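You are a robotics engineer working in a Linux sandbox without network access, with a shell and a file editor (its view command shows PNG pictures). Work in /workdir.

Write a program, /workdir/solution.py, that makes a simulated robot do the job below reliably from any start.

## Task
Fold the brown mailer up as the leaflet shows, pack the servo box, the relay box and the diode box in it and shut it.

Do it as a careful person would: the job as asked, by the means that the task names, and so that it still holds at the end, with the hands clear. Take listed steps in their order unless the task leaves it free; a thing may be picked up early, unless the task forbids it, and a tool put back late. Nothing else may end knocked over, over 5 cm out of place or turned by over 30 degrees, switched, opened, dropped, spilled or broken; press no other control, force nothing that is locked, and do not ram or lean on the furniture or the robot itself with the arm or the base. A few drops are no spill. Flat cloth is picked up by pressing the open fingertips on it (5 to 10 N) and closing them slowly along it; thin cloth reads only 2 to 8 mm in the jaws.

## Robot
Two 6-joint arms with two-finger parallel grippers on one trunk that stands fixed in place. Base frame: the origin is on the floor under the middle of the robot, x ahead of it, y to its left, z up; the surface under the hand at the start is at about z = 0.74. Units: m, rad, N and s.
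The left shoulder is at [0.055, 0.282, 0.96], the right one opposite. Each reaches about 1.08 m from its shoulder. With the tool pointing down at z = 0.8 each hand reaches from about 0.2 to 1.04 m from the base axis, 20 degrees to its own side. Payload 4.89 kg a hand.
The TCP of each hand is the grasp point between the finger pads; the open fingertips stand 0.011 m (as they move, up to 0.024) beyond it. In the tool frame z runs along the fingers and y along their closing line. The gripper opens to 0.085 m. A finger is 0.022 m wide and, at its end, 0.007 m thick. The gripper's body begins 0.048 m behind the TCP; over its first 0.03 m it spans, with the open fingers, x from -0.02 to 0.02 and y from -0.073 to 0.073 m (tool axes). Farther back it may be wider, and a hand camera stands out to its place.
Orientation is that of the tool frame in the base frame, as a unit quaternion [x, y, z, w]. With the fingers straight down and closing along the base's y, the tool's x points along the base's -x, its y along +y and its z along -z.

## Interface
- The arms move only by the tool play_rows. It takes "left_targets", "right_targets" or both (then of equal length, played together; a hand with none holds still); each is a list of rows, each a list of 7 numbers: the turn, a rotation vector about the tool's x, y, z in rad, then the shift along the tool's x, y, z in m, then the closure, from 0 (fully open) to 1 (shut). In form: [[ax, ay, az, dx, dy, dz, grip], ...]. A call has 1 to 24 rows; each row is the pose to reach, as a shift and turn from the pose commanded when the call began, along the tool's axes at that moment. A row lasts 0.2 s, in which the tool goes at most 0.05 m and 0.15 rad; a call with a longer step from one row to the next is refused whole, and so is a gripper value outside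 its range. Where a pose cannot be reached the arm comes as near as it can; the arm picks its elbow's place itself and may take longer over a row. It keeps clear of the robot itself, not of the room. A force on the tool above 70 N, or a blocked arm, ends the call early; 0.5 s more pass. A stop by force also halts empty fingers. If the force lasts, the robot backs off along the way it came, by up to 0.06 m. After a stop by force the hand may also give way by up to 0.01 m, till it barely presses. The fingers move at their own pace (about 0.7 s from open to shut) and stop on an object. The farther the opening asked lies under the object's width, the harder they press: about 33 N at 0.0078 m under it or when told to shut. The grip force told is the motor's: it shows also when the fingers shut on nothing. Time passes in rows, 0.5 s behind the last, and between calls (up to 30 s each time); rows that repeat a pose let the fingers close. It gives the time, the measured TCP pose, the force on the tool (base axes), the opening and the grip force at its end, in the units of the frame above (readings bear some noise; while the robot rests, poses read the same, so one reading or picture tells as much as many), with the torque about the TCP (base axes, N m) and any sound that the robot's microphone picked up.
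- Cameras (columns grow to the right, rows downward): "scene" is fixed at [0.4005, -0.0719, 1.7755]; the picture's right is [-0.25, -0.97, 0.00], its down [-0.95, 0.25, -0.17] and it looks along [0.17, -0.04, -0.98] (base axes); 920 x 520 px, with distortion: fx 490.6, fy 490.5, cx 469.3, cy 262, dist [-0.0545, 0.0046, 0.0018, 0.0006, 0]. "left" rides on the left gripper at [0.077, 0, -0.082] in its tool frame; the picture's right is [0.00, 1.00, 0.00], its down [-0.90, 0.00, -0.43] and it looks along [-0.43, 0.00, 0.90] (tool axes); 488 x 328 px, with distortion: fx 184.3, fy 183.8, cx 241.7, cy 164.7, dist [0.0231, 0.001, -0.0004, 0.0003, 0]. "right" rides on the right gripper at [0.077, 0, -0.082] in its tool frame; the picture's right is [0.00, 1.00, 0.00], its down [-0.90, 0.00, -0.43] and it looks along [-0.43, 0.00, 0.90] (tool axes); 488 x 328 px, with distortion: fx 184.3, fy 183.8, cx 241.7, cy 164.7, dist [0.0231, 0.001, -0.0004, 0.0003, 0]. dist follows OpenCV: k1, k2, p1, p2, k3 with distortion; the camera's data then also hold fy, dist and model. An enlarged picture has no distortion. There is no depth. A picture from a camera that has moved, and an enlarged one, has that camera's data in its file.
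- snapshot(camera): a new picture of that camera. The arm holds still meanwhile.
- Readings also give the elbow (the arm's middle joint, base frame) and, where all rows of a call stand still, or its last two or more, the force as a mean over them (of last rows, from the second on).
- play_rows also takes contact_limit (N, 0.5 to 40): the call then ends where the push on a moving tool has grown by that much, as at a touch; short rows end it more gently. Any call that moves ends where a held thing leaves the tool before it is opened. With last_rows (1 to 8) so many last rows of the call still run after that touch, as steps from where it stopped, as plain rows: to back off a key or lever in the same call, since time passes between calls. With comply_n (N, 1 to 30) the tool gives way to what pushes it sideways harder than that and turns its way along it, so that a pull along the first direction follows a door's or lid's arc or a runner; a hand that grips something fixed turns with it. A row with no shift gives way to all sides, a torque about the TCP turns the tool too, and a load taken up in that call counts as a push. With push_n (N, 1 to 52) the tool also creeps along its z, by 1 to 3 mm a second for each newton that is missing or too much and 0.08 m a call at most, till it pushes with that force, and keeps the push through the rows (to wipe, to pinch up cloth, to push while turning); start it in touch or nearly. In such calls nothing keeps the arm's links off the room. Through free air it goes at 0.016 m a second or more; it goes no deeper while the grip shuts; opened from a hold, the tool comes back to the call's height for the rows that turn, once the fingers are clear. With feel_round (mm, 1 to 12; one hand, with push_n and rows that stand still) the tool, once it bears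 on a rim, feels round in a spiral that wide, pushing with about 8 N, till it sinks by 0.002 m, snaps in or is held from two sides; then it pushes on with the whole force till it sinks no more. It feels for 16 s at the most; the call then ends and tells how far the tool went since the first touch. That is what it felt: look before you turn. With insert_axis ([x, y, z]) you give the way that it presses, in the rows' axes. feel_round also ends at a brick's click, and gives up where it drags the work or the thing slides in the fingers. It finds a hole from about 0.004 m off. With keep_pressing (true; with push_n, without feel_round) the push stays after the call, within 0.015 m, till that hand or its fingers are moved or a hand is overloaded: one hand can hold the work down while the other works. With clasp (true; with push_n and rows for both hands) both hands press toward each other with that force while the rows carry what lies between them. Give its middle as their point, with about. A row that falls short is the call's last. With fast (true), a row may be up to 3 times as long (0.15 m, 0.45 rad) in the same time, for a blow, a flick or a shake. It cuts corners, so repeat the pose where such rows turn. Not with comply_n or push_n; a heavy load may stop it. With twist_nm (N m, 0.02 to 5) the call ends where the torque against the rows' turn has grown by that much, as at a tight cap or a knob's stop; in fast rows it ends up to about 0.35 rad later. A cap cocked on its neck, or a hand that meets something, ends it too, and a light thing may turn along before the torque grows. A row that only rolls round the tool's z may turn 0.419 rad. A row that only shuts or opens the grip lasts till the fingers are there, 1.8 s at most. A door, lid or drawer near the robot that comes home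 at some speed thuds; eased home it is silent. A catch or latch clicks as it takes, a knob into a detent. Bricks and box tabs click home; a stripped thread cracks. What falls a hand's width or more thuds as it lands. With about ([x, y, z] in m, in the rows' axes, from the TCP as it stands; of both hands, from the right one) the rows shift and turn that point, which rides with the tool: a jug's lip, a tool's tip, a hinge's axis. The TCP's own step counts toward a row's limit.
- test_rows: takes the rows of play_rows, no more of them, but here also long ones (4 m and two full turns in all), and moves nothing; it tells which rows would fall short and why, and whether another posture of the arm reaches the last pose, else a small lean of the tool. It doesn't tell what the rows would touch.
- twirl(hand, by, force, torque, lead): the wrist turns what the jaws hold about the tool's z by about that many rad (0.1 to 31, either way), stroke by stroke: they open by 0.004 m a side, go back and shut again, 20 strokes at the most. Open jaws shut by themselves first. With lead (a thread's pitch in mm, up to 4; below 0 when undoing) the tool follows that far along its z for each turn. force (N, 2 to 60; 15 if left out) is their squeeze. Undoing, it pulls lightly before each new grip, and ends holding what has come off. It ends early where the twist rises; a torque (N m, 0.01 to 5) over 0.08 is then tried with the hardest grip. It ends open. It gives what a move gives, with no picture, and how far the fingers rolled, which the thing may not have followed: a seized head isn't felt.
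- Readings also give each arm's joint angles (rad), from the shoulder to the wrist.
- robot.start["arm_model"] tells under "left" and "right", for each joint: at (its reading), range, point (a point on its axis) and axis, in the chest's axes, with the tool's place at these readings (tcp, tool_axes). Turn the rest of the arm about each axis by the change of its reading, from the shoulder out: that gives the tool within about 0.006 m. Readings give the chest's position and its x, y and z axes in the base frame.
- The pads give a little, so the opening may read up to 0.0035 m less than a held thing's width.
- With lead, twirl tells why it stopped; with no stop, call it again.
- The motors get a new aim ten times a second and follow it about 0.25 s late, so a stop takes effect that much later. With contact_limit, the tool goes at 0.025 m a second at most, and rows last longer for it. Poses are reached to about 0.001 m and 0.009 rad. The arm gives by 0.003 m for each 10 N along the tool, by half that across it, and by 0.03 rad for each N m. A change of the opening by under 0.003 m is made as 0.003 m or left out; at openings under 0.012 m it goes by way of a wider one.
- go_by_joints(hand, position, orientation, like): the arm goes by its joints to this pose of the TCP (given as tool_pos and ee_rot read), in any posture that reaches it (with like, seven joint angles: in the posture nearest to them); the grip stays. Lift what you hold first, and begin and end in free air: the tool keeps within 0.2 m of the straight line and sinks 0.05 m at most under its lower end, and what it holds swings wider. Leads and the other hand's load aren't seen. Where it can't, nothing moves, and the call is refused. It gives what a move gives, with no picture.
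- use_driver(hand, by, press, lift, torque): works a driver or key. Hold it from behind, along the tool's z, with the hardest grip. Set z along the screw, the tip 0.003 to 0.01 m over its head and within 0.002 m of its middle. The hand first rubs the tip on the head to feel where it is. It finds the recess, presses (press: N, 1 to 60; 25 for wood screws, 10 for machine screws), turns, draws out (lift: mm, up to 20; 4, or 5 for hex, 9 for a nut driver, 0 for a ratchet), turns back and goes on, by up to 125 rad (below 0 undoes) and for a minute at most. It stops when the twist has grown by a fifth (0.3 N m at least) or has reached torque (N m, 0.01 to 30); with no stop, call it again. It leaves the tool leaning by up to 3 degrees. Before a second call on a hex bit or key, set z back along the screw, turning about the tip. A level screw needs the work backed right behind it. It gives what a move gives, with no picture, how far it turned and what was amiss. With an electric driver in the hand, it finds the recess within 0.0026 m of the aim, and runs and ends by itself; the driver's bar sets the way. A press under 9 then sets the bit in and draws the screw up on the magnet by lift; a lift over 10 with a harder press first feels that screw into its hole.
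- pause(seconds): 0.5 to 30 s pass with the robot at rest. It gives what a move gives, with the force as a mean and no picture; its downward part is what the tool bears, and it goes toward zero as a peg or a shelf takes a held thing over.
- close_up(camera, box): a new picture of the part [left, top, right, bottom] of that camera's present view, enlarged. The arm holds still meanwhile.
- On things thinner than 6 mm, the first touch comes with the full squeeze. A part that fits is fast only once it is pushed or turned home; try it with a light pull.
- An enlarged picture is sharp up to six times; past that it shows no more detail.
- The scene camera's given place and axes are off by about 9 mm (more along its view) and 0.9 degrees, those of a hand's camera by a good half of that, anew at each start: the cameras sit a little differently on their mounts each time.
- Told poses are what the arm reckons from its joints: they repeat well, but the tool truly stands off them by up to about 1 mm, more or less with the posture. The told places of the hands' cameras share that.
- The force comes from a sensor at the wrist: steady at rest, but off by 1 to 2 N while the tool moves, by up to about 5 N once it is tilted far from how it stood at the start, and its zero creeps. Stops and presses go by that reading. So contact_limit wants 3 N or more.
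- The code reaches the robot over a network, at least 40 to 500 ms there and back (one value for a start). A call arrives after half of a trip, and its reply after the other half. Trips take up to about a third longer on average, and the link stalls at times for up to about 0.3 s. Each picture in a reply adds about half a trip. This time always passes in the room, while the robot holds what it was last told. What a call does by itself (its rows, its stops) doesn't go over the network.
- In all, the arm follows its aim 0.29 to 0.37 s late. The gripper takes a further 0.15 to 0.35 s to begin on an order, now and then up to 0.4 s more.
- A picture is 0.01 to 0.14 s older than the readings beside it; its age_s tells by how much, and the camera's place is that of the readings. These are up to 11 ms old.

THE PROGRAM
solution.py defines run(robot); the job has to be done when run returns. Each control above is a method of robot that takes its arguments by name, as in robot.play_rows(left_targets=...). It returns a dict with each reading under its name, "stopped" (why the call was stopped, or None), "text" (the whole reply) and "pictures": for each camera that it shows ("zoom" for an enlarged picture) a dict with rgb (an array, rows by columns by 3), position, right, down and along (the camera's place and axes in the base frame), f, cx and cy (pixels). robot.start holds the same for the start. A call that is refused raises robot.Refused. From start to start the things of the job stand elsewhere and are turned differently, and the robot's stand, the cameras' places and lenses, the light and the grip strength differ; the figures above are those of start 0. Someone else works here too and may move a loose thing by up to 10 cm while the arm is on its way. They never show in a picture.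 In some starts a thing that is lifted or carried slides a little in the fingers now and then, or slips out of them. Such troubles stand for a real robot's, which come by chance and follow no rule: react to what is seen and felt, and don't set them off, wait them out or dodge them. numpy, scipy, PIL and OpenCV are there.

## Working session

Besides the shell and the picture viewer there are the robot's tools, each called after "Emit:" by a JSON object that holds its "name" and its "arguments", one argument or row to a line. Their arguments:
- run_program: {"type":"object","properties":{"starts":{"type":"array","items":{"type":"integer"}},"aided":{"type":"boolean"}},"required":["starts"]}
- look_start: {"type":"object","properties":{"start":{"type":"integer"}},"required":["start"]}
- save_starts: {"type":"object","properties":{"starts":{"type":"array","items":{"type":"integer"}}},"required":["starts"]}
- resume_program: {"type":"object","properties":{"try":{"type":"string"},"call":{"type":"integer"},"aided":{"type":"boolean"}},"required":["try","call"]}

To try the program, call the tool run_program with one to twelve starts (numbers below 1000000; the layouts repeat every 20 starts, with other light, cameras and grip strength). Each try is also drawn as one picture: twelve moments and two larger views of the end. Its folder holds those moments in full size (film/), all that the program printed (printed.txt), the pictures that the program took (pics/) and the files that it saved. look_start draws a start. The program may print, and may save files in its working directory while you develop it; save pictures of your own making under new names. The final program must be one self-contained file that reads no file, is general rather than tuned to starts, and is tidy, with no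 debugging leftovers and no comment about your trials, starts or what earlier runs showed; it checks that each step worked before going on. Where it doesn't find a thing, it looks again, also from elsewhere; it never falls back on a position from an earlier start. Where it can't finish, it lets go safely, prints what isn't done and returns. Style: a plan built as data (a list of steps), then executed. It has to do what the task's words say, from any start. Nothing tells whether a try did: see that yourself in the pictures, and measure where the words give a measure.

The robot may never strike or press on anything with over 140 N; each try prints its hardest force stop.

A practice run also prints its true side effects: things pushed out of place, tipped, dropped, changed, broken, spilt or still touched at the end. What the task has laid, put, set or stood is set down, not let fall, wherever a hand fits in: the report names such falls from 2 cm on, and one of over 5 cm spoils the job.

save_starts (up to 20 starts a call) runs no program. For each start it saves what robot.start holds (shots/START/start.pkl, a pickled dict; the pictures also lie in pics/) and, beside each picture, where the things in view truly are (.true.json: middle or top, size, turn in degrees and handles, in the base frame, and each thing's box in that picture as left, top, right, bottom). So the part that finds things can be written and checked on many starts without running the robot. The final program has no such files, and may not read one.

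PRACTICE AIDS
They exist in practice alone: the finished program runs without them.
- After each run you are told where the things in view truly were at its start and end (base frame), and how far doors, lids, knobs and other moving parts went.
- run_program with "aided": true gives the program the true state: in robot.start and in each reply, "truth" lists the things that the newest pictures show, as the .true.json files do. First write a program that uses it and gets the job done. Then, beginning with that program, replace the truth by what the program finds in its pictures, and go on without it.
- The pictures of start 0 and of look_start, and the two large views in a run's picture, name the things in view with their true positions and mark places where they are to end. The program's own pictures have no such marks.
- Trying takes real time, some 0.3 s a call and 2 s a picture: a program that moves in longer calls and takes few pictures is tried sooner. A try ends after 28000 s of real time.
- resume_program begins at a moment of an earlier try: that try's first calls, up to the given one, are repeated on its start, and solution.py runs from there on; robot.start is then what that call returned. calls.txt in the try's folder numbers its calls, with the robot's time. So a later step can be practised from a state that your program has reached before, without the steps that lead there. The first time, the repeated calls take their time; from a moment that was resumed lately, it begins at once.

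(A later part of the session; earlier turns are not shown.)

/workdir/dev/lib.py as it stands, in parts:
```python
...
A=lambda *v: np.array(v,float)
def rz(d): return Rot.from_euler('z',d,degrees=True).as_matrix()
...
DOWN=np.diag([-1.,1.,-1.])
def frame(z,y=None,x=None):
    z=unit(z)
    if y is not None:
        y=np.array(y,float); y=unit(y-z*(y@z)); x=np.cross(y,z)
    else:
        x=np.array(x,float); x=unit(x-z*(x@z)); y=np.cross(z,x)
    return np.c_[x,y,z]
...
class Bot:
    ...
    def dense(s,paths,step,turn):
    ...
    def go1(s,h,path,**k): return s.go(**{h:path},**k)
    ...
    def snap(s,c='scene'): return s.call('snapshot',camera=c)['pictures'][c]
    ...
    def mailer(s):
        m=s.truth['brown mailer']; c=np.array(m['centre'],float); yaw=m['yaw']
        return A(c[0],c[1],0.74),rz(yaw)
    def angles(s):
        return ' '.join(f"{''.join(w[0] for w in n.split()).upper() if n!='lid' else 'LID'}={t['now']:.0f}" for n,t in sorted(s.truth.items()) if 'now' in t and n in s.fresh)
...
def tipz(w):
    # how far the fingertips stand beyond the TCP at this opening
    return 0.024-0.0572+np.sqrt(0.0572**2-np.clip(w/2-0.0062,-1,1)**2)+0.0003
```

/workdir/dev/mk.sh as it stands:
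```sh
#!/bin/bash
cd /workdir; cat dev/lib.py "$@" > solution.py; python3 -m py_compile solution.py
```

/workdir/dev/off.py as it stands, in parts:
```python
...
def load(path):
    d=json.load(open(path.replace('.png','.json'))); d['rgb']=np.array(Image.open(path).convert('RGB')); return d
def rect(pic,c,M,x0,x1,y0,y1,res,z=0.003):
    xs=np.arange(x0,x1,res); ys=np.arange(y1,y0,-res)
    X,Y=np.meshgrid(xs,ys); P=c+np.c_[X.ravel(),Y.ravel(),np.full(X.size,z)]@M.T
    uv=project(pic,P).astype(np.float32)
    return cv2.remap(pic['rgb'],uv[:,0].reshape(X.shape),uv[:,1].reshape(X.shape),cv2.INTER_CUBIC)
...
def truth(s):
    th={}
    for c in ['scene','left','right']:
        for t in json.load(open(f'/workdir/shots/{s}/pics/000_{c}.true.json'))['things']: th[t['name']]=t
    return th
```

Emit:
{"name": "resume_program", "arguments": {
  "try": "011_start3",
  "call": 36,
  "aided": true
}}

```text
start 3: the program ran to its end; ended at 74 s after 15 calls; force stops 2, the hardest at 70 N; side effects: mailer is still touched; picture: runs/012_start3/film.png
truly, at the start (base frame, m): brown mailer middle [0.519, -0.023, 0.741], turned -105.0 degrees; servo box middle [0.54, 0.261, 0.75], turned 112.0 degrees; brown mailer inside top [0.523, -0.024, 0.743], turned -105.0 degrees; relay box middle [0.566, -0.235, 0.75], turned -51.0 degrees; diode box middle [0.762, -0.288, 0.752], turned -53.0 degrees; brown mailer left inner wall middle [0.566, 0.152, 0.741], turned to 0.0 degrees (shut 90.0, open 0.0); brown mailer left wall top middle [0.558, 0.122, 0.741], turned to 0.0 degrees (shut 90.0, open 0.0); brown mailer left back ear middle [0.626, 0.061, 0.741], turned to 0.0 degrees (shut 90.0, open 0.0); brown mailer left outer wall middle [0.55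, 0.09, 0.741], turned to -0.0 degrees (shut 90.0, open 0.0); brown mailer left lid wing middle [0.704, 0.029, 0.741], turned to 0.0 degrees (shut 90.0, open 0.0); brown mailer left front ear middle [0.469, 0.103, 0.741], turned to -0.0 degrees (shut 90.0, open 0.0); brown mailer right inner wall middle [0.472, -0.198, 0.741], turned to 0.0 degrees (shut 90.0, open 0.0); brown mailer right wall top middle [0.48, -0.168, 0.741], turned to 0.0 degrees (shut 90.0, open 0.0); brown mailer right back ear middle [0.569, -0.149, 0.741], turned to 0.0 degrees (shut 90.0, open 0.0); brown mailer right outer wall middle [0.488, -0.136, 0.741], turned to -0.0 degrees (shut 90.0, open 0.0); brown mailer back wall middle [0.599, -0.045, 0.741], turned to -0.0 degrees (shut 90.0, open 0.0)
truly, at the end (base frame, m): brown mailer middle [0.547, -0.032, 0.741], turned -105.0 degrees; servo box middle [0.54, 0.261, 0.75], turned 112.0 degrees; brown mailer inside top [0.551, -0.033, 0.743], turned -105.0 degrees; relay box middle [0.573, -0.237, 0.75], turned -43.0 degrees; diode box middle [0.762, -0.288, 0.752], turned -53.0 degrees; brown mailer front wall middle [0.495, -0.019, 0.77], turned to 91.2 degrees (shut 90.0, open 0.0); brown mailer back wall middle [0.627, -0.054, 0.742], turned to 0.1 degrees (shut 90.0, open 0.0); brown mailer right front ear middle [0.455, -0.115, 0.769], turned to -38.4 degrees (shut 90.0, open 0.0); brown mailer right outer wall middle [0.517, -0.146, 0.742], turned to 0.6 degrees (shut 90.0, open 0.0); brown mailer right back ear middle [0.598, -0.158, 0.742], turned to 0.7 degrees (shut 90.0, open 0.0); brown mailer left outer wall middle [0.577, 0.081, 0.742], turned to 0.3 degrees (shut 90.0, open 0.0); brown mailer left back ear middle [0.654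, 0.052, 0.742], turned to 0.5 degrees (shut 90.0, open 0.0); brown mailer left front ear middle [0.508, 0.085, 0.769], turned to -38.4 degrees (shut 90.0, open 0.0); brown mailer right wall top middle [0.509, -0.177, 0.742], turned to 0.0 degrees (shut 90.0, open 0.0); brown mailer lid middle [0.706, -0.074, 0.742], turned to -0.1 degrees (shut 90.0, open 0.0); brown mailer left wall top middle [0.586, 0.113, 0.742], turned to -0.2 degrees (shut 90.0, open 0.0)
truly, parts that move: brown mailer left inner wall turns from 90 (shut) to 0 (open) degrees: 0 at the start, 0 to 0 on the way, 0 at the end; brown mailer left wall top turns from 90 (shut) to 0 (open) degrees: 0 at the start, -0.2 to 0 on the way, -0.2 at the end; brown mailer left back ear turns from 90 (shut) to 0 (open) degrees: 0 at the start, 0 to 0.6 on the way, 0.5 at the end; brown mailer left outer wall turns from 90 (shut) to 0 (open) degrees: -0 at the start, -0 to 0.7 on the way, 0.3 at the end; brown mailer left lid wing turns from 90 (shut) to 0 (open) degrees: 0 at the start, 0 to 0 on the way, 0 at the end; brown mailer left front ear turns from 90 (shut) to 0 (open) degrees: -0 at the start, -77.4 to -0 on the way, -38.4 at the end; brown mailer right inner wall turns from 90 (shut) to 0 (open) degrees: 0 at the start, 0 to 0 on the way, 0 at the end; brown mailer right wall top turns from 90 (shut) to 0 (open) degrees: 0 at the start, -0.1 to 0 on the way, 0 at the end
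130 55.9 [-0.5424 -0.8668  0.9855] [ 0.178  -3.3687  1.7   ] [-2.6547  0.6345 24.6   ]
145 57.5 [-0.5466 -1.8627  2.5196] [-0.2685 -7.1118  5.7   ] [-2.6616  1.0468 24.1   ]
145 57.5 139.1 BW=0 FW=139 LBE=0 LFE=-9 LOW=0 LID=-0 RBE=0 RFE=-9 RLW=0 ROW=0 RWT=-0 [0.524, -0.024, 0.741]
   STOP 4 stopped in row 4 (left hand): the force on the tool passed its limit at 70 N (the readings are from after the stop); the commanded pose is now the measured one
160 59.3 [0. 0. 0.] [-0.6692 -0.5934  5.3   ] [ 0.849  -4.3277  8.9   ]
160 59.3 141.2 BW=0 FW=141 LBE=0 LFE=-17 LOW=0 LID=-0 RBE=1 RFE=-17 RLW=0 ROW=1 RWT=0 [0.53, -0.026, 0.741]
170 61.6 [-1.0657 -2.4869  5.9272] [  1.1462 -10.4597  19.    ] [-2.7305 -0.6281  6.1   ]
170 61.6 155.0 BW=0 FW=155 LBE=1 LFE=-56 LOW=1 LWT=-0 LID=-0 RBE=1 RFE=-56 ROW=1 RWT=-0 [0.54, -0.03, 0.741]
180 63.3 [-1.0486 -1.5434  9.0953] [ 1.3047 -8.3467 26.    ] [-2.6667 -0.0934  5.7   ]
180 63.3 161.0 BW=0 FW=161 LBE=1 LFE=-77 LOW=1 LWT=-0 LID=-0 RBE=1 RFE=-77 ROW=1 RWT=-0 [0.54, -0.03, 0.741]
back 66.8 [ 0.4803  0.251  -1.5178] [-0.25   -0.9987  1.4   ] [-2.6977 -1.1369  6.1   ]
back 66.8 90.9 BW=0 FW=91 LBE=1 LFE=-38 LOW=1 LWT=-0 LID=-0 RBE=1 RFE=-38 ROW=1 RWT=-0 [0.54, -0.03, 0.741]
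   STOP 12 stopped in row 14 (left hand): the force on the tool passed its limit at 70 N (the readings are from after the stop); the commanded pose is now the measured one
again 70.5 [0. 0. 0.] [-0.4792 -3.2342  4.4   ] [-1.6005 -2.9135  3.4   ]
again 70.5 151.9 BW=0 FW=152 LBE=0 LFE=-55 LOW=0 LWT=-0 LID=-0 RBE=1 RFE=-55 ROW=1 RWT=0 [0.546, -0.032, 0.741]
back 74.1 [-0.3253  0.5528 -1.2178] [-0.0689 -1.6749  1.2   ] [-1.9679 -2.7014  2.8   ]
back 74.1 91.2 BW=0 FW=91 LBE=0 LFE=-38 LOW=0 LWT=-0 LID=-0 RBE=1 RFE=-38 ROW=1 RWT=0 [0.547, -0.032, 0.741]
```

```bash
cd /workdir; python3 - <<'E'
exec(open('/workdir/dev/off.py').read())
ims=[]
for s in range(20):
    pic=load(f'shots/{s}/pics/000_scene.png')
    a=(-.6,.7,0.05,1.2,.003)   # x to the right = -y base ; up = +x base
    M=rz(-90)
    im=rect(pic,A(0,0,.74),M,*a,z=0).copy()
    im=np.clip(im*(110/np.median(im[im>0])),0,255).astype(np.uint8)
    for x in np.arange(.2,1.2,.2):
        v=int((1.2-x)/.003); im[v,::4]=(0,255,255); cv2.putText(im,f'{x:.1f}',(0,v),0,.35,(255,255,0))
    for y in np.arange(-.4,.7,.2):
        u=int((y+.6)/.003); im[::4,u]=(0,255,255); cv2.putText(im,f'{-y:.1f}',(u,380),0,.35,(255,255,0))
    cv2.putText(im,str(s),(400,20),0,.6,(255,255,0),2)
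    ims.append(im[:383,:400] if False else im[:383,:433])
W=np.vstack([np.hstack(ims[i*5:i*5+5]) for i in range(4)])
Image.fromarray(W).save('v/a.png')
E
```

```text
(no output)
```

View /workdir/v/a.png

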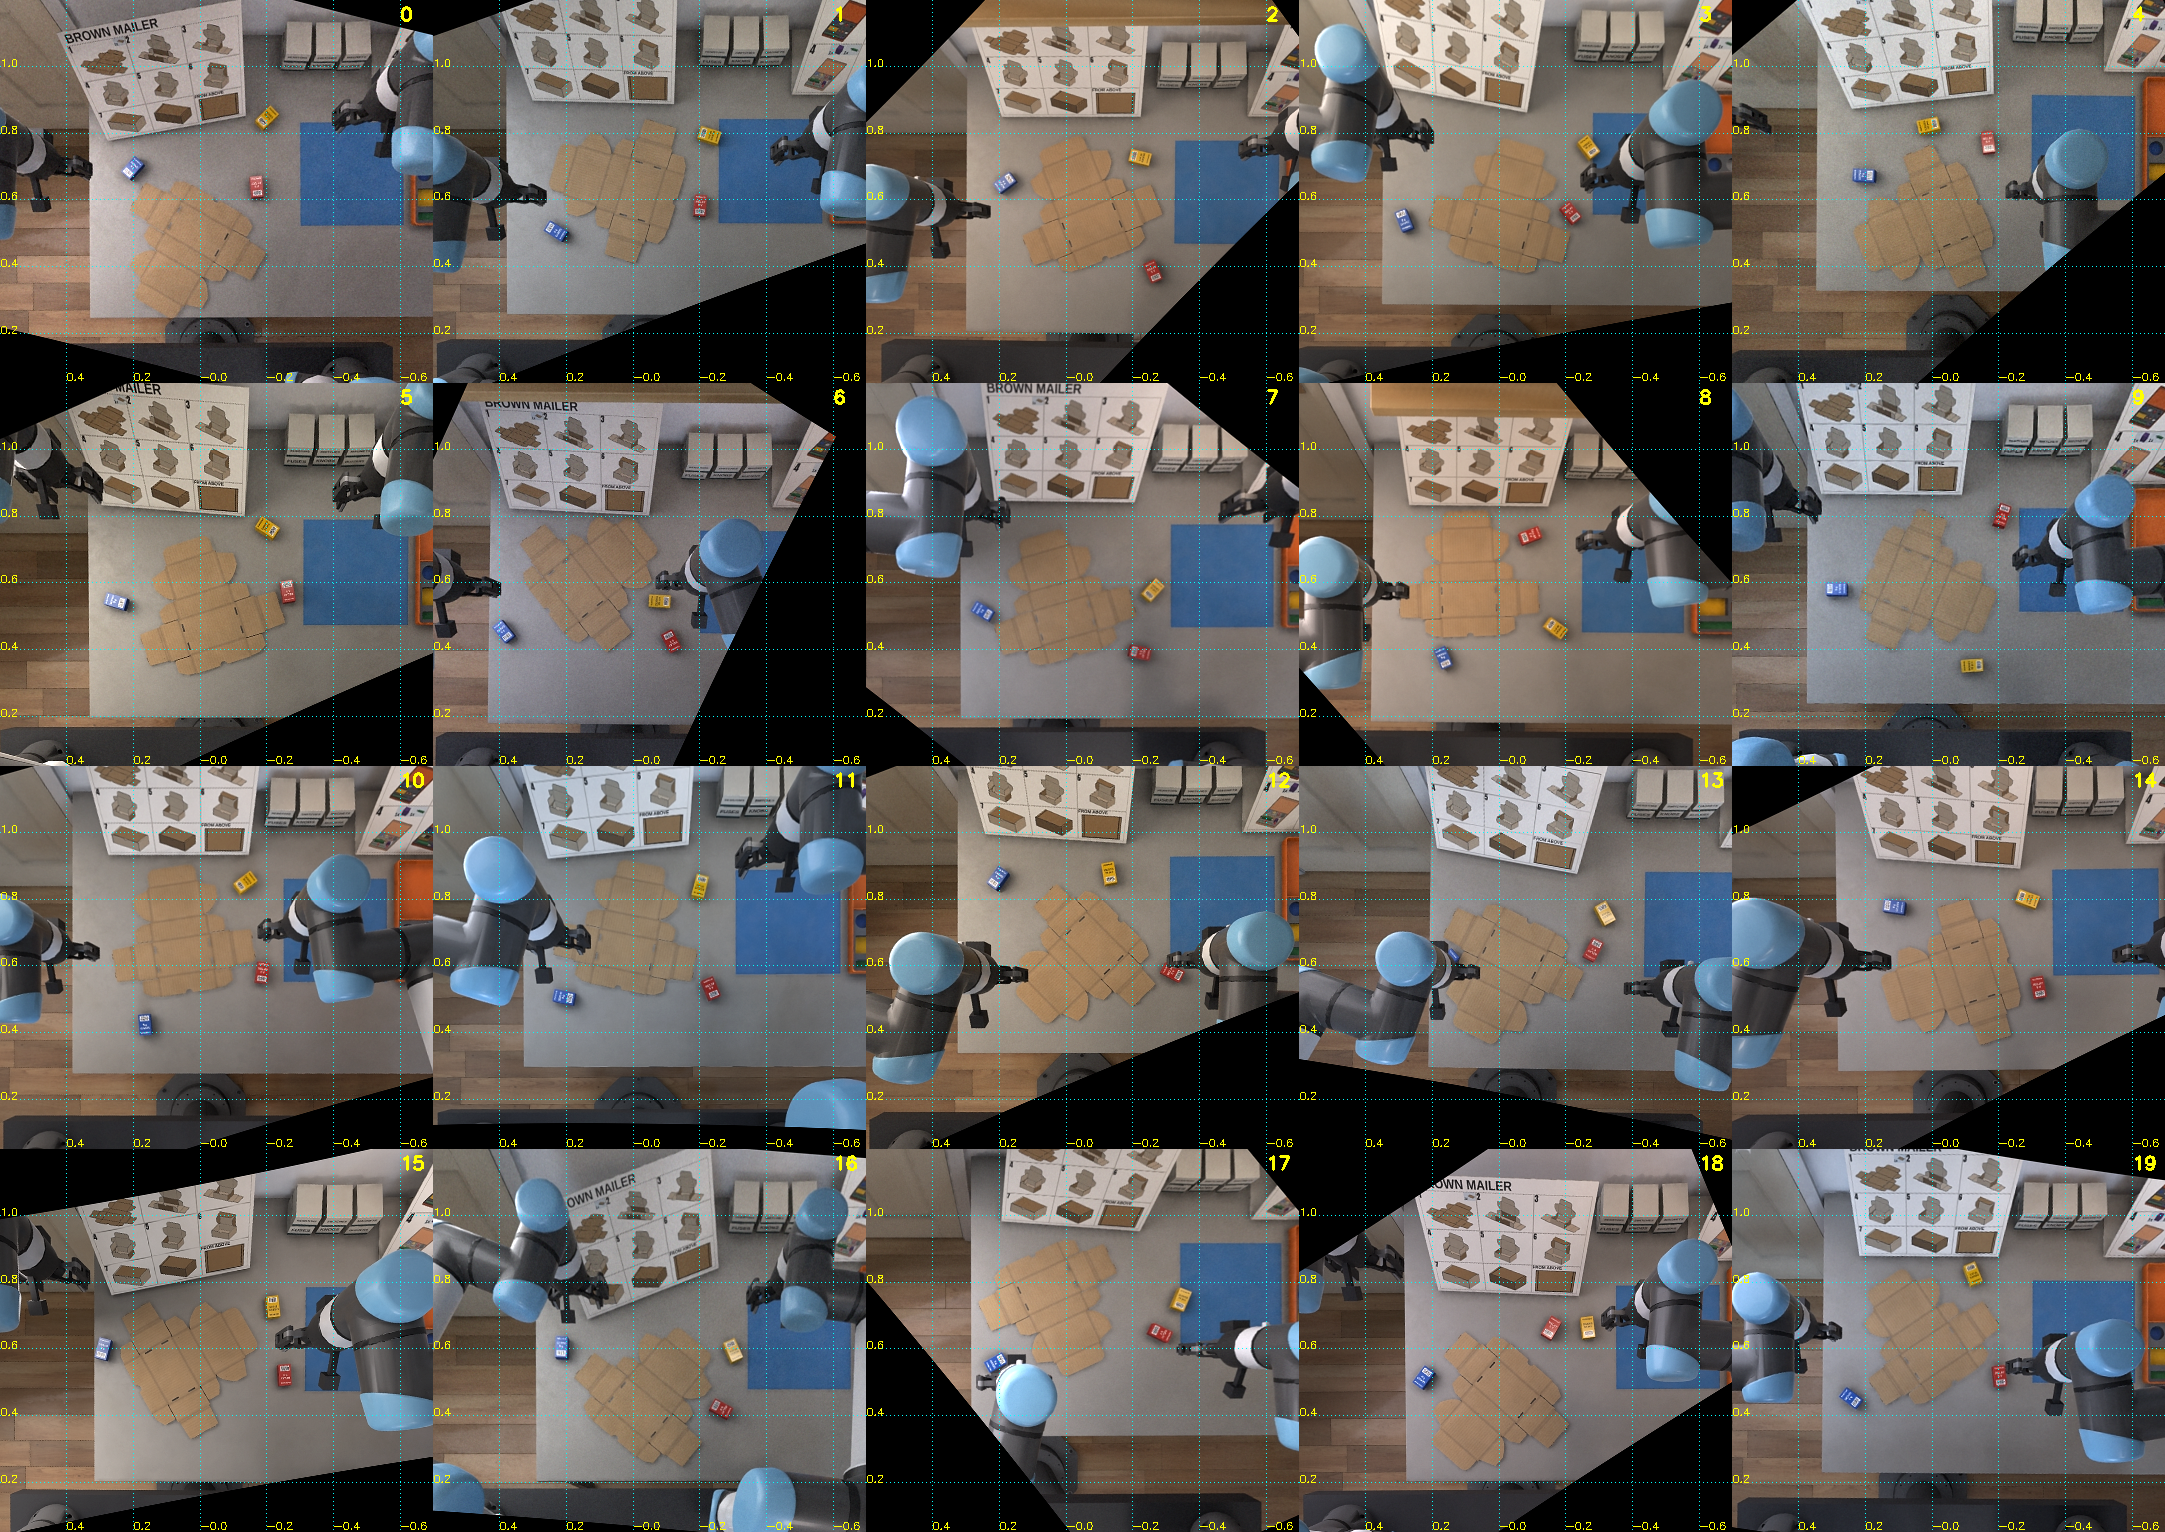

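```bash
cd /workdir
cat >> dev/lib.py <<'E'
def tool(lx=0,ly=0,cam=(0,-1)):
    return frame(-A(np.tan(np.radians(lx)),np.tan(np.radians(ly)),1),x=(*cam,0))
X,Y,Z=np.eye(3)
def hand_points(w):
    t=tipz(w/1000)*1000; h=w/2; pts=[]
    def box(x0,x1,y0,y1,z0,z1,st=8):
        g=np.meshgrid(*[np.linspace(a,b,max(2,int(abs(b-a)/st)+1)) for a,b in ((x0,x1),(y0,y1),(z0,z1))]); pts.append(np.stack(g,-1).reshape(-1,3))
    for s in (1,-1):
        box(-11,11,s*h,s*(h+6),t-37,t); box(-7,7,s*(h+6),s*(h+13),t-45,t-6); box(-14,14,s*h,s*(h+31),t-58,t-44)
        for f in np.linspace(0,1,6):
            y=(h+31)*(1-f)+f*(64+w*.1); z=(t-51)*(1-f)+f*(-66-w*.26); box(-16,16,s*(y-12),s*y,z-5,z+5)
    box(-20,20,-43,43,-110,-52); box(-56,-31,-17,17,-140,-82); box(62,100,-17,17,-115,-80)
    for z in range(-290,-100,12):
        a=np.linspace(0,2*np.pi,24); r=40 if z>-170 else 48; pts.append(np.c_[r*np.cos(a),r*np.sin(a),np.full(24,z)])
    return np.vstack(pts)/1000
def clearance(pl,pr):
    from scipy.spatial import cKDTree
    P=[p+hand_points(85*(1-g))@R.T for p,R,g in (pl,pr)]
    return cKDTree(P[0]).query(P[1])[0].min()
class Job:
    def __init__(s,robot):
        s.b=Bot(robot); s.b.verbose=False
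        if 'brown mailer' not in s.b.truth: s.b.snap('scene')
        s.sync()
    def sync(s): s.c,s.M=s.b.mailer()
    def look(s,tag='',cams=('scene',)):
        for c in cams:
            s.b.snap(c); m=s.b.truth['brown mailer']; print('LOOK',tag,s.b.n,s.b.last['t'],c,s.b.angles(),m['centre'],m['yaw'],m['tilt'])
        s.sync()
    def at(s,P,R,w=0,off=(0,0)):
        # pose that puts the middle of the fingertips (shifted by off along tool x,y; mm) on P
        Rw=s.M@R
        return (s.c+s.M@np.array(P,float)/1000-Rw@A(off[0]/1000,off[1]/1000,tipz(w/1000)),Rw,1-w/85)
    def tip(s,h):
        p,R=s.b.meas[h]; return s.M.T@(p+R[:,2]*tipz(s.b.last[h+'_gripper_width'])-s.c)*1000
    def F(s,h): return s.M.T@s.b.F(h)
    def rep(s,tag,h): print('  ',tag,s.b.n,s.b.last['t'],'tip',s.tip(h).round(1),'F',s.F(h).round(1),'other',s.F('left' if h=='right' else 'right').round(1),'w',s.b.last[h+'_gripper_width'])
    def go(s,h,path,**k):
        o='left' if h=='right' else 'right'; b=s.b
        d=b.dense({h:path},.03,.2)[h]; cl=min(clearance(q,(*b.cmd[o],b.grip[o])) for q in d)
        if cl<.015: print('   TIGHT',b.n+1,round(cl,4))
        return b.go1(h,path,**k)
    def hold(s,h,P,R,w=0,force=25,up=60):
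        P=np.array(P,float); lift=11*abs(R[2,0])+(6+w/2)*abs(R[2,1])
        s.go(h,[s.at(P+Z*up,R,w),s.at(P+Z*(lift+4),R,w)])
        s.go(h,[s.b.cmd[h]]*5,push_n=force,keep_pressing=True,insert_axis=list(map(float,s.b.cmd[h][1].T@-Z))); s.rep('hold',h)
    def up(s,h,d=.08):
        s.b.cmd[h]=s.b.meas[h]; s.go(h,[(s.b.cmd[h][0]+Z*d,)])
    def away(s,h):
        sg=1 if h=='left' else -1
        p=s.b.cmd[h][0]; s.go(h,[(A(p[0],p[1],max(p[2],.93)),),(A(.42,sg*.3,1.0),DOWN)])
def reach(R,n): return 7*abs(n@R[:,0])+4*np.hypot(n@R[:,0],n@R[:,2])-4*abs(n@R[:,2])+6*abs(n@R[:,1])
def around(piv,out,up,phi):
    a=np.radians(phi); d=out*np.cos(a)+up*np.sin(a); n=out*np.sin(a)-up*np.cos(a)
    return d,n
E
cat > dev/e4.py <<'E'
def slide(j,goal,yaw):
    b=j.b; R=tool(cam=(0,-1)); P=A(0,40,3)
    j.go('right',[j.at(P+Z*80,R,85),j.at(P+Z*4,R,85)])
    j.go('right',[b.cmd['right']]*4,push_n=8); j.rep('press','right')
    j.c,j.M=A(*goal,.74),rz(yaw); p,Rw,g=j.at(P,R,85); p[2]=b.cmd['right'][0][2]
    j.go('right',[(p,Rw,g)],push_n=8,step=.012,turn=.06); j.rep('slid','right'); print(b.last['right_ft_torque'])
    j.up('right'); j.away('right'); j.look('slid')
def edge_lift(j,h,piv,out,length,top,R,pre=2.5,step=.005):
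    half=6 if abs(out@R[:,1])>.7 else 11
    def pose(phi,rad):
        d,n=around(piv,out,Z,phi); return j.at(piv+d*rad+n*1.0+out*half,R)
    p0=pose(0,length+7)
    j.go(h,[(p0[0]+Z*.06,p0[1],1),(p0[0]+Z*.004,p0[1],1),p0,p0]); j.rep('down',h)
    j.go(h,[pose(0,length-pre)]*2,step=.004); j.rep('edge',h)
    j.go(h,[pose(p,length-pre) for p in np.linspace(0,top/2,5)[1:]],step=step); j.rep('half',h)
    j.go(h,[pose(p,length-pre) for p in np.linspace(top/2,top,5)[1:]],step=step); j.rep('top',h)
    return pose(top,length+14)
def sweep(j,piv,out,up,phi,rad,R):
    d,n=around(piv,out,up,phi); return j.at(piv+d*rad+n*(1.4+reach(R,n)),R)
def run(robot):
    j=Job(robot); b=j.b
    j.away('left')
    slide(j,(.45,0),-90)
    j.hold('left',(10,28,3),tool(-35,15,cam=(0,1)))
    piv=A(22,-54,1.4)
    off=edge_lift(j,'right',piv,-Y,57.3,65,tool(cam=(1,0)))
    j.go('right',[off]); j.look('lifted',['left'])
    piv=A(45,-54,1.4); T=lambda p: tool(0,-np.interp(p,[50,100,150],[55,35,15]),cam=(1,0))
    S=lambda p,r=44: sweep(j,piv,-Y,Z,p,r,T(p))
    j.go('right',[S(50,85),S(18,75),S(20,50)]); j.rep('under','right')
    j.go('right',[S(p) for p in range(30,141,10)],step=.01); j.rep(140,'right'); j.look('140',['left'])
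    for p in (155,165,172):
        j.go('right',[S(p)]*2,step=.004); j.rep(p,'right'); j.look(p,['right'])
    j.go('right',[S(150),S(120),S(90),S(60),S(60,90)]); j.up('left'); j.look('FW',['left'])
E
dev/mk.sh dev/e4.py
```

```text
(no output)
```

Emit:
{"name": "run_program", "arguments": {
  "starts": [2],
  "aided": true
}}

```text
start 2: the program ran to its end; ended at 48 s after 27 calls; force stops 0; side effects: none; picture: runs/013_start2/film.png
truly, at the start (base frame, m): brown mailer middle [0.519, -0.056, 0.741], turned -68.0 degrees; servo box middle [0.644, 0.207, 0.75], turned 37.0 degrees; brown mailer inside top [0.523, -0.054, 0.743], turned -68.0 degrees; relay box middle [0.381, -0.24, 0.75], turned -66.0 degrees; diode box middle [0.72, -0.198, 0.75], turned 166.0 degrees; brown mailer left inner wall middle [0.451, 0.113, 0.741], turned to 0.0 degrees (shut 90.0, open 0.0); brown mailer left back ear middle [0.554, 0.075, 0.741], turned to 0.0 degrees (shut 90.0, open 0.0); brown mailer left wall top middle [0.463, 0.083, 0.741], turned to 0.0 degrees (shut 90.0, open 0.0); brown mailer left lid wing middle [0.635, 0.097, 0.741], turned to 0.0 degrees (shut 90.0, open 0.0); brown mailer left outer wall middle [0.475, 0.053, 0.741], turned to -0.0 degrees (shut 90.0, open 0.0); brown mailer left front ear middle [0.403, 0.014, 0.741], turned to -0.0 degrees (shut 90.0, open 0.0); brown mailer right inner wall middle [0.587, -0.224, 0.741], turned to 0.0 degrees (shut 90.0, open 0.0); brown mailer back wall middle [0.596, -0.025, 0.741], turned to -0.0 degrees (shut 90.0, open 0.0); brown mailer lid middle [0.671, 0.006, 0.741], turned to -0.0 degrees (shut 90.0, open 0.0); brown mailer right wall top middle [0.575, -0.195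, 0.741], turned to 0.0 degrees (shut 90.0, open 0.0); brown mailer tuck flap middle [0.743, 0.035, 0.741], turned to -0.0 degrees (shut 90.0, open 0.0)
truly, at the end (base frame, m): brown mailer middle [0.471, -0.03, 0.742], turned -77.0 degrees; servo box middle [0.644, 0.207, 0.75], turned 37.0 degrees; brown mailer inside top [0.475, -0.029, 0.743], turned -77.0 degrees; relay box middle [0.381, -0.24, 0.75], turned -66.0 degrees; diode box middle [0.72, -0.198, 0.75], turned 166.0 degrees; brown mailer back wall middle [0.552, -0.011, 0.742], turned to 0.0 degrees (shut 90.0, open 0.0); brown mailer front wall middle [0.391, -0.049, 0.742], turned to -0.0 degrees (shut 90.0, open 0.0); brown mailer left back ear middle [0.526, 0.094, 0.742], turned to 0.1 degrees (shut 90.0, open 0.0); brown mailer left outer wall middle [0.445, 0.084, 0.742], turned to 0.0 degrees (shut 90.0, open 0.0); brown mailer right back ear middle [0.575, -0.118, 0.742], turned to 0.0 degrees (shut 90.0, open 0.0); brown mailer right front ear middle [0.416, -0.154, 0.742], turned to 0.0 degrees (shut 90.0, open 0.0); brown mailer right outer wall middle [0.498, -0.145, 0.742], turned to 0.0 degrees (shut 90.0, open 0.0); brown mailer lid middle [0.631, 0.007, 0.742], turned to -0.0 degrees (shut 90.0, open 0.0); brown mailer left wall top middle [0.438, 0.116, 0.742], turned to -0.0 degrees (shut 90.0, open 0.0); brown mailer right wall top middle [0.505, -0.176, 0.742], turned to 0.0 degrees (shut 90.0, open 0.0); brown mailer left front ear middle [0.367, 0.057, 0.742], turned to 0.3 degrees (shut 90.0, open 0.0)
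truly, parts that move: brown mailer left inner wall turns from 90 (shut) to 0 (open) degrees: 0 at the start, 0 to 0 on the way, -0 at the end; brown mailer left back ear turns from 90 (shut) to 0 (open) degrees: 0 at the start, 0 to 0.1 on the way, 0.1 at the end; brown mailer left wall top turns from 90 (shut) to 0 (open) degrees: 0 at the start, 0 to 0 on the way, -0 at the end; brown mailer left lid wing turns from 90 (shut) to 0 (open) degrees: 0 at the start, 0 to 0.2 on the way, 0.2 at the end; brown mailer left outer wall turns from 90 (shut) to 0 (open) degrees: -0 at the start, -0 to -0 on the way, 0 at the end; brown mailer left front ear turns from 90 (shut) to 0 (open) degrees: -0 at the start, -0 to 0.3 on the way, 0.3 at the end; brown mailer right inner wall turns from 90 (shut) to 0 (open) degrees: 0 at the start, 0 to 0 on the way, -0 at the end; brown mailer back wall turns from 90 (shut) to 0 (open) degrees: -0 at the start, -0 to -0 on the way, 0 at the end
   press 3 6.9 tip [-0.3 39.7  2.2] F [-1.1 -1.9  8.2] other [0.4 0.  0.1] w 0.0857
   slid 4 9.1 tip [ 0.4 41.6  2.2] F [1.1 2.2 8.6] other [0.1 0.3 0.4] w 0.0857
[-0.22, -0.08, 0.18]
LOOK slid 7 13.2 scene FW=0 LBE=0 LFE=0 LIW=-0 LOW=0 LWT=-0 RBE=0 RFE=0 RIW=0 ROW=-0 RWT=0 [0.471, -0.03, 0.742] -77.0 0
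   hold 9 20.9 tip [ 9.9 27.9  4.8] F [-1.5 -6.1 23.5] other [-0.9  1.   0.4] w 0.0
   down 10 25.1 tip [  21.4 -125.5   -0.4] F [-0.9 -0.3  8.2] other [-1.1 -5.5 23.5] w 0.0
   edge 11 26.7 tip [  21.2 -118.2   -0.4] F [-0.6 -7.4 10.3] other [-1.5 -6.1 25.9] w 0.0
   half 12 29.1 tip [  21.9 -108.6   26.8] F [-0.1 -0.4  0.6] other [-1.4 -6.1 26. ] w 0.0
   top 13 31.4 tip [ 21.7 -86.1  47.3] F [-1.2 -0.3  0. ] other [-1.6 -5.8 25.9] w 0.0
LOOK lifted 15 32.4 left BW=0 FW=-0 LBE=0 LFE=0 LOW=0 LWT=-0 LID=-0 RBE=0 RFE=0 ROW=0 RWT=0 [0.471, -0.03, 0.741] -77.0 0
   under 16 35.0 tip [  45.1 -119.1   49.3] F [-0.2  0.3  2.4] other [-1.1 -5.7 25.7] w 0.0
   140 17 38.2 tip [ 45.1 -38.4  69.8] F [-0.5 -0.1  1. ] other [-1.1 -5.7 25.9] w 0.0
LOOK 140 18 38.2 left BW=0 FW=-0 LBE=0 LFE=0 LOW=0 LWT=-0 LID=-0 RBE=0 RFE=0 ROW=0 RWT=0 [0.471, -0.03, 0.741] -77.0 0
   155 19 40.2 tip [ 44.6 -30.9  59.8] F [-0.9 -0.1  1.7] other [-0.9 -5.3 26.1] w 0.0
LOOK 155 20 40.2 right BW=0 FW=-0 LBE=0 LFE=0 LOW=0 LWT=-0 LID=-0 RBE=0 RFE=0 ROW=0 RWT=0 [0.471, -0.03, 0.741] -77.0 0
   165 21 42.1 tip [ 45.  -26.9  51.4] F [-1.   0.1  0.7] other [-1.3 -5.3 25.7] w 0.0
LOOK 165 22 42.1 right BW=0 FW=-0 LBE=0 LFE=0 LOW=0 LWT=-0 LID=-0 RBE=0 RFE=0 ROW=0 RWT=0 [0.471, -0.03, 0.741] -77.0 0
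   172 23 43.7 tip [ 44.8 -26.2  47. ] F [-0.7  0.2  0.9] other [-1.4 -5.1 25.6] w 0.0
LOOK 172 24 43.7 right BW=0 FW=-0 LBE=0 LOW=0 LWT=-0 LID=-0 RBE=0 RFE=0 RIW=-0 ROW=0 RWT=0 [0.471, -0.03, 0.741] -77.0 0
LOOK FW 27 47.7 left BW=0 FW=-0 LBE=0 LFE=0 LOW=0 LWT=-0 LID=-0 RBE=0 RFE=0 ROW=0 RWT=0 [0.471, -0.03, 0.742] -77.0 0
```

```bash
cd /workdir; head -12 $(ls -d runs/*|tail -1)/printed.txt | cut -c1-260
```

```text
   press 3 6.9 tip [-0.3 39.7  2.2] F [-1.1 -1.9  8.2] other [0.4 0.  0.1] w 0.0857
   slid 4 9.1 tip [ 0.4 41.6  2.2] F [1.1 2.2 8.6] other [0.1 0.3 0.4] w 0.0857
[-0.22, -0.08, 0.18]
LOOK slid 7 13.2 scene FW=0 LBE=0 LFE=0 LIW=-0 LOW=0 LWT=-0 RBE=0 RFE=0 RIW=0 ROW=-0 RWT=0 [0.471, -0.03, 0.742] -77.0 0
   hold 9 20.9 tip [ 9.9 27.9  4.8] F [-1.5 -6.1 23.5] other [-0.9  1.   0.4] w 0.0
   down 10 25.1 tip [  21.4 -125.5   -0.4] F [-0.9 -0.3  8.2] other [-1.1 -5.5 23.5] w 0.0
   edge 11 26.7 tip [  21.2 -118.2   -0.4] F [-0.6 -7.4 10.3] other [-1.5 -6.1 25.9] w 0.0
   half 12 29.1 tip [  21.9 -108.6   26.8] F [-0.1 -0.4  0.6] other [-1.4 -6.1 26. ] w 0.0
   top 13 31.4 tip [ 21.7 -86.1  47.3] F [-1.2 -0.3  0. ] other [-1.6 -5.8 25.9] w 0.0
LOOK lifted 15 32.4 left BW=0 FW=-0 LBE=0 LFE=0 LOW=0 LWT=-0 LID=-0 RBE=0 RFE=0 ROW=0 RWT=0 [0.471, -0.03, 0.741] -77.0 0
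   under 16 35.0 tip [  45.1 -119.1   49.3] F [-0.2  0.3  2.4] other [-1.1 -5.7 25.7] w 0.0
   140 17 38.2 tip [ 45.1 -38.4  69.8] F [-0.5 -0.1  1. ] other [-1.1 -5.7 25.9] w 0.0
```

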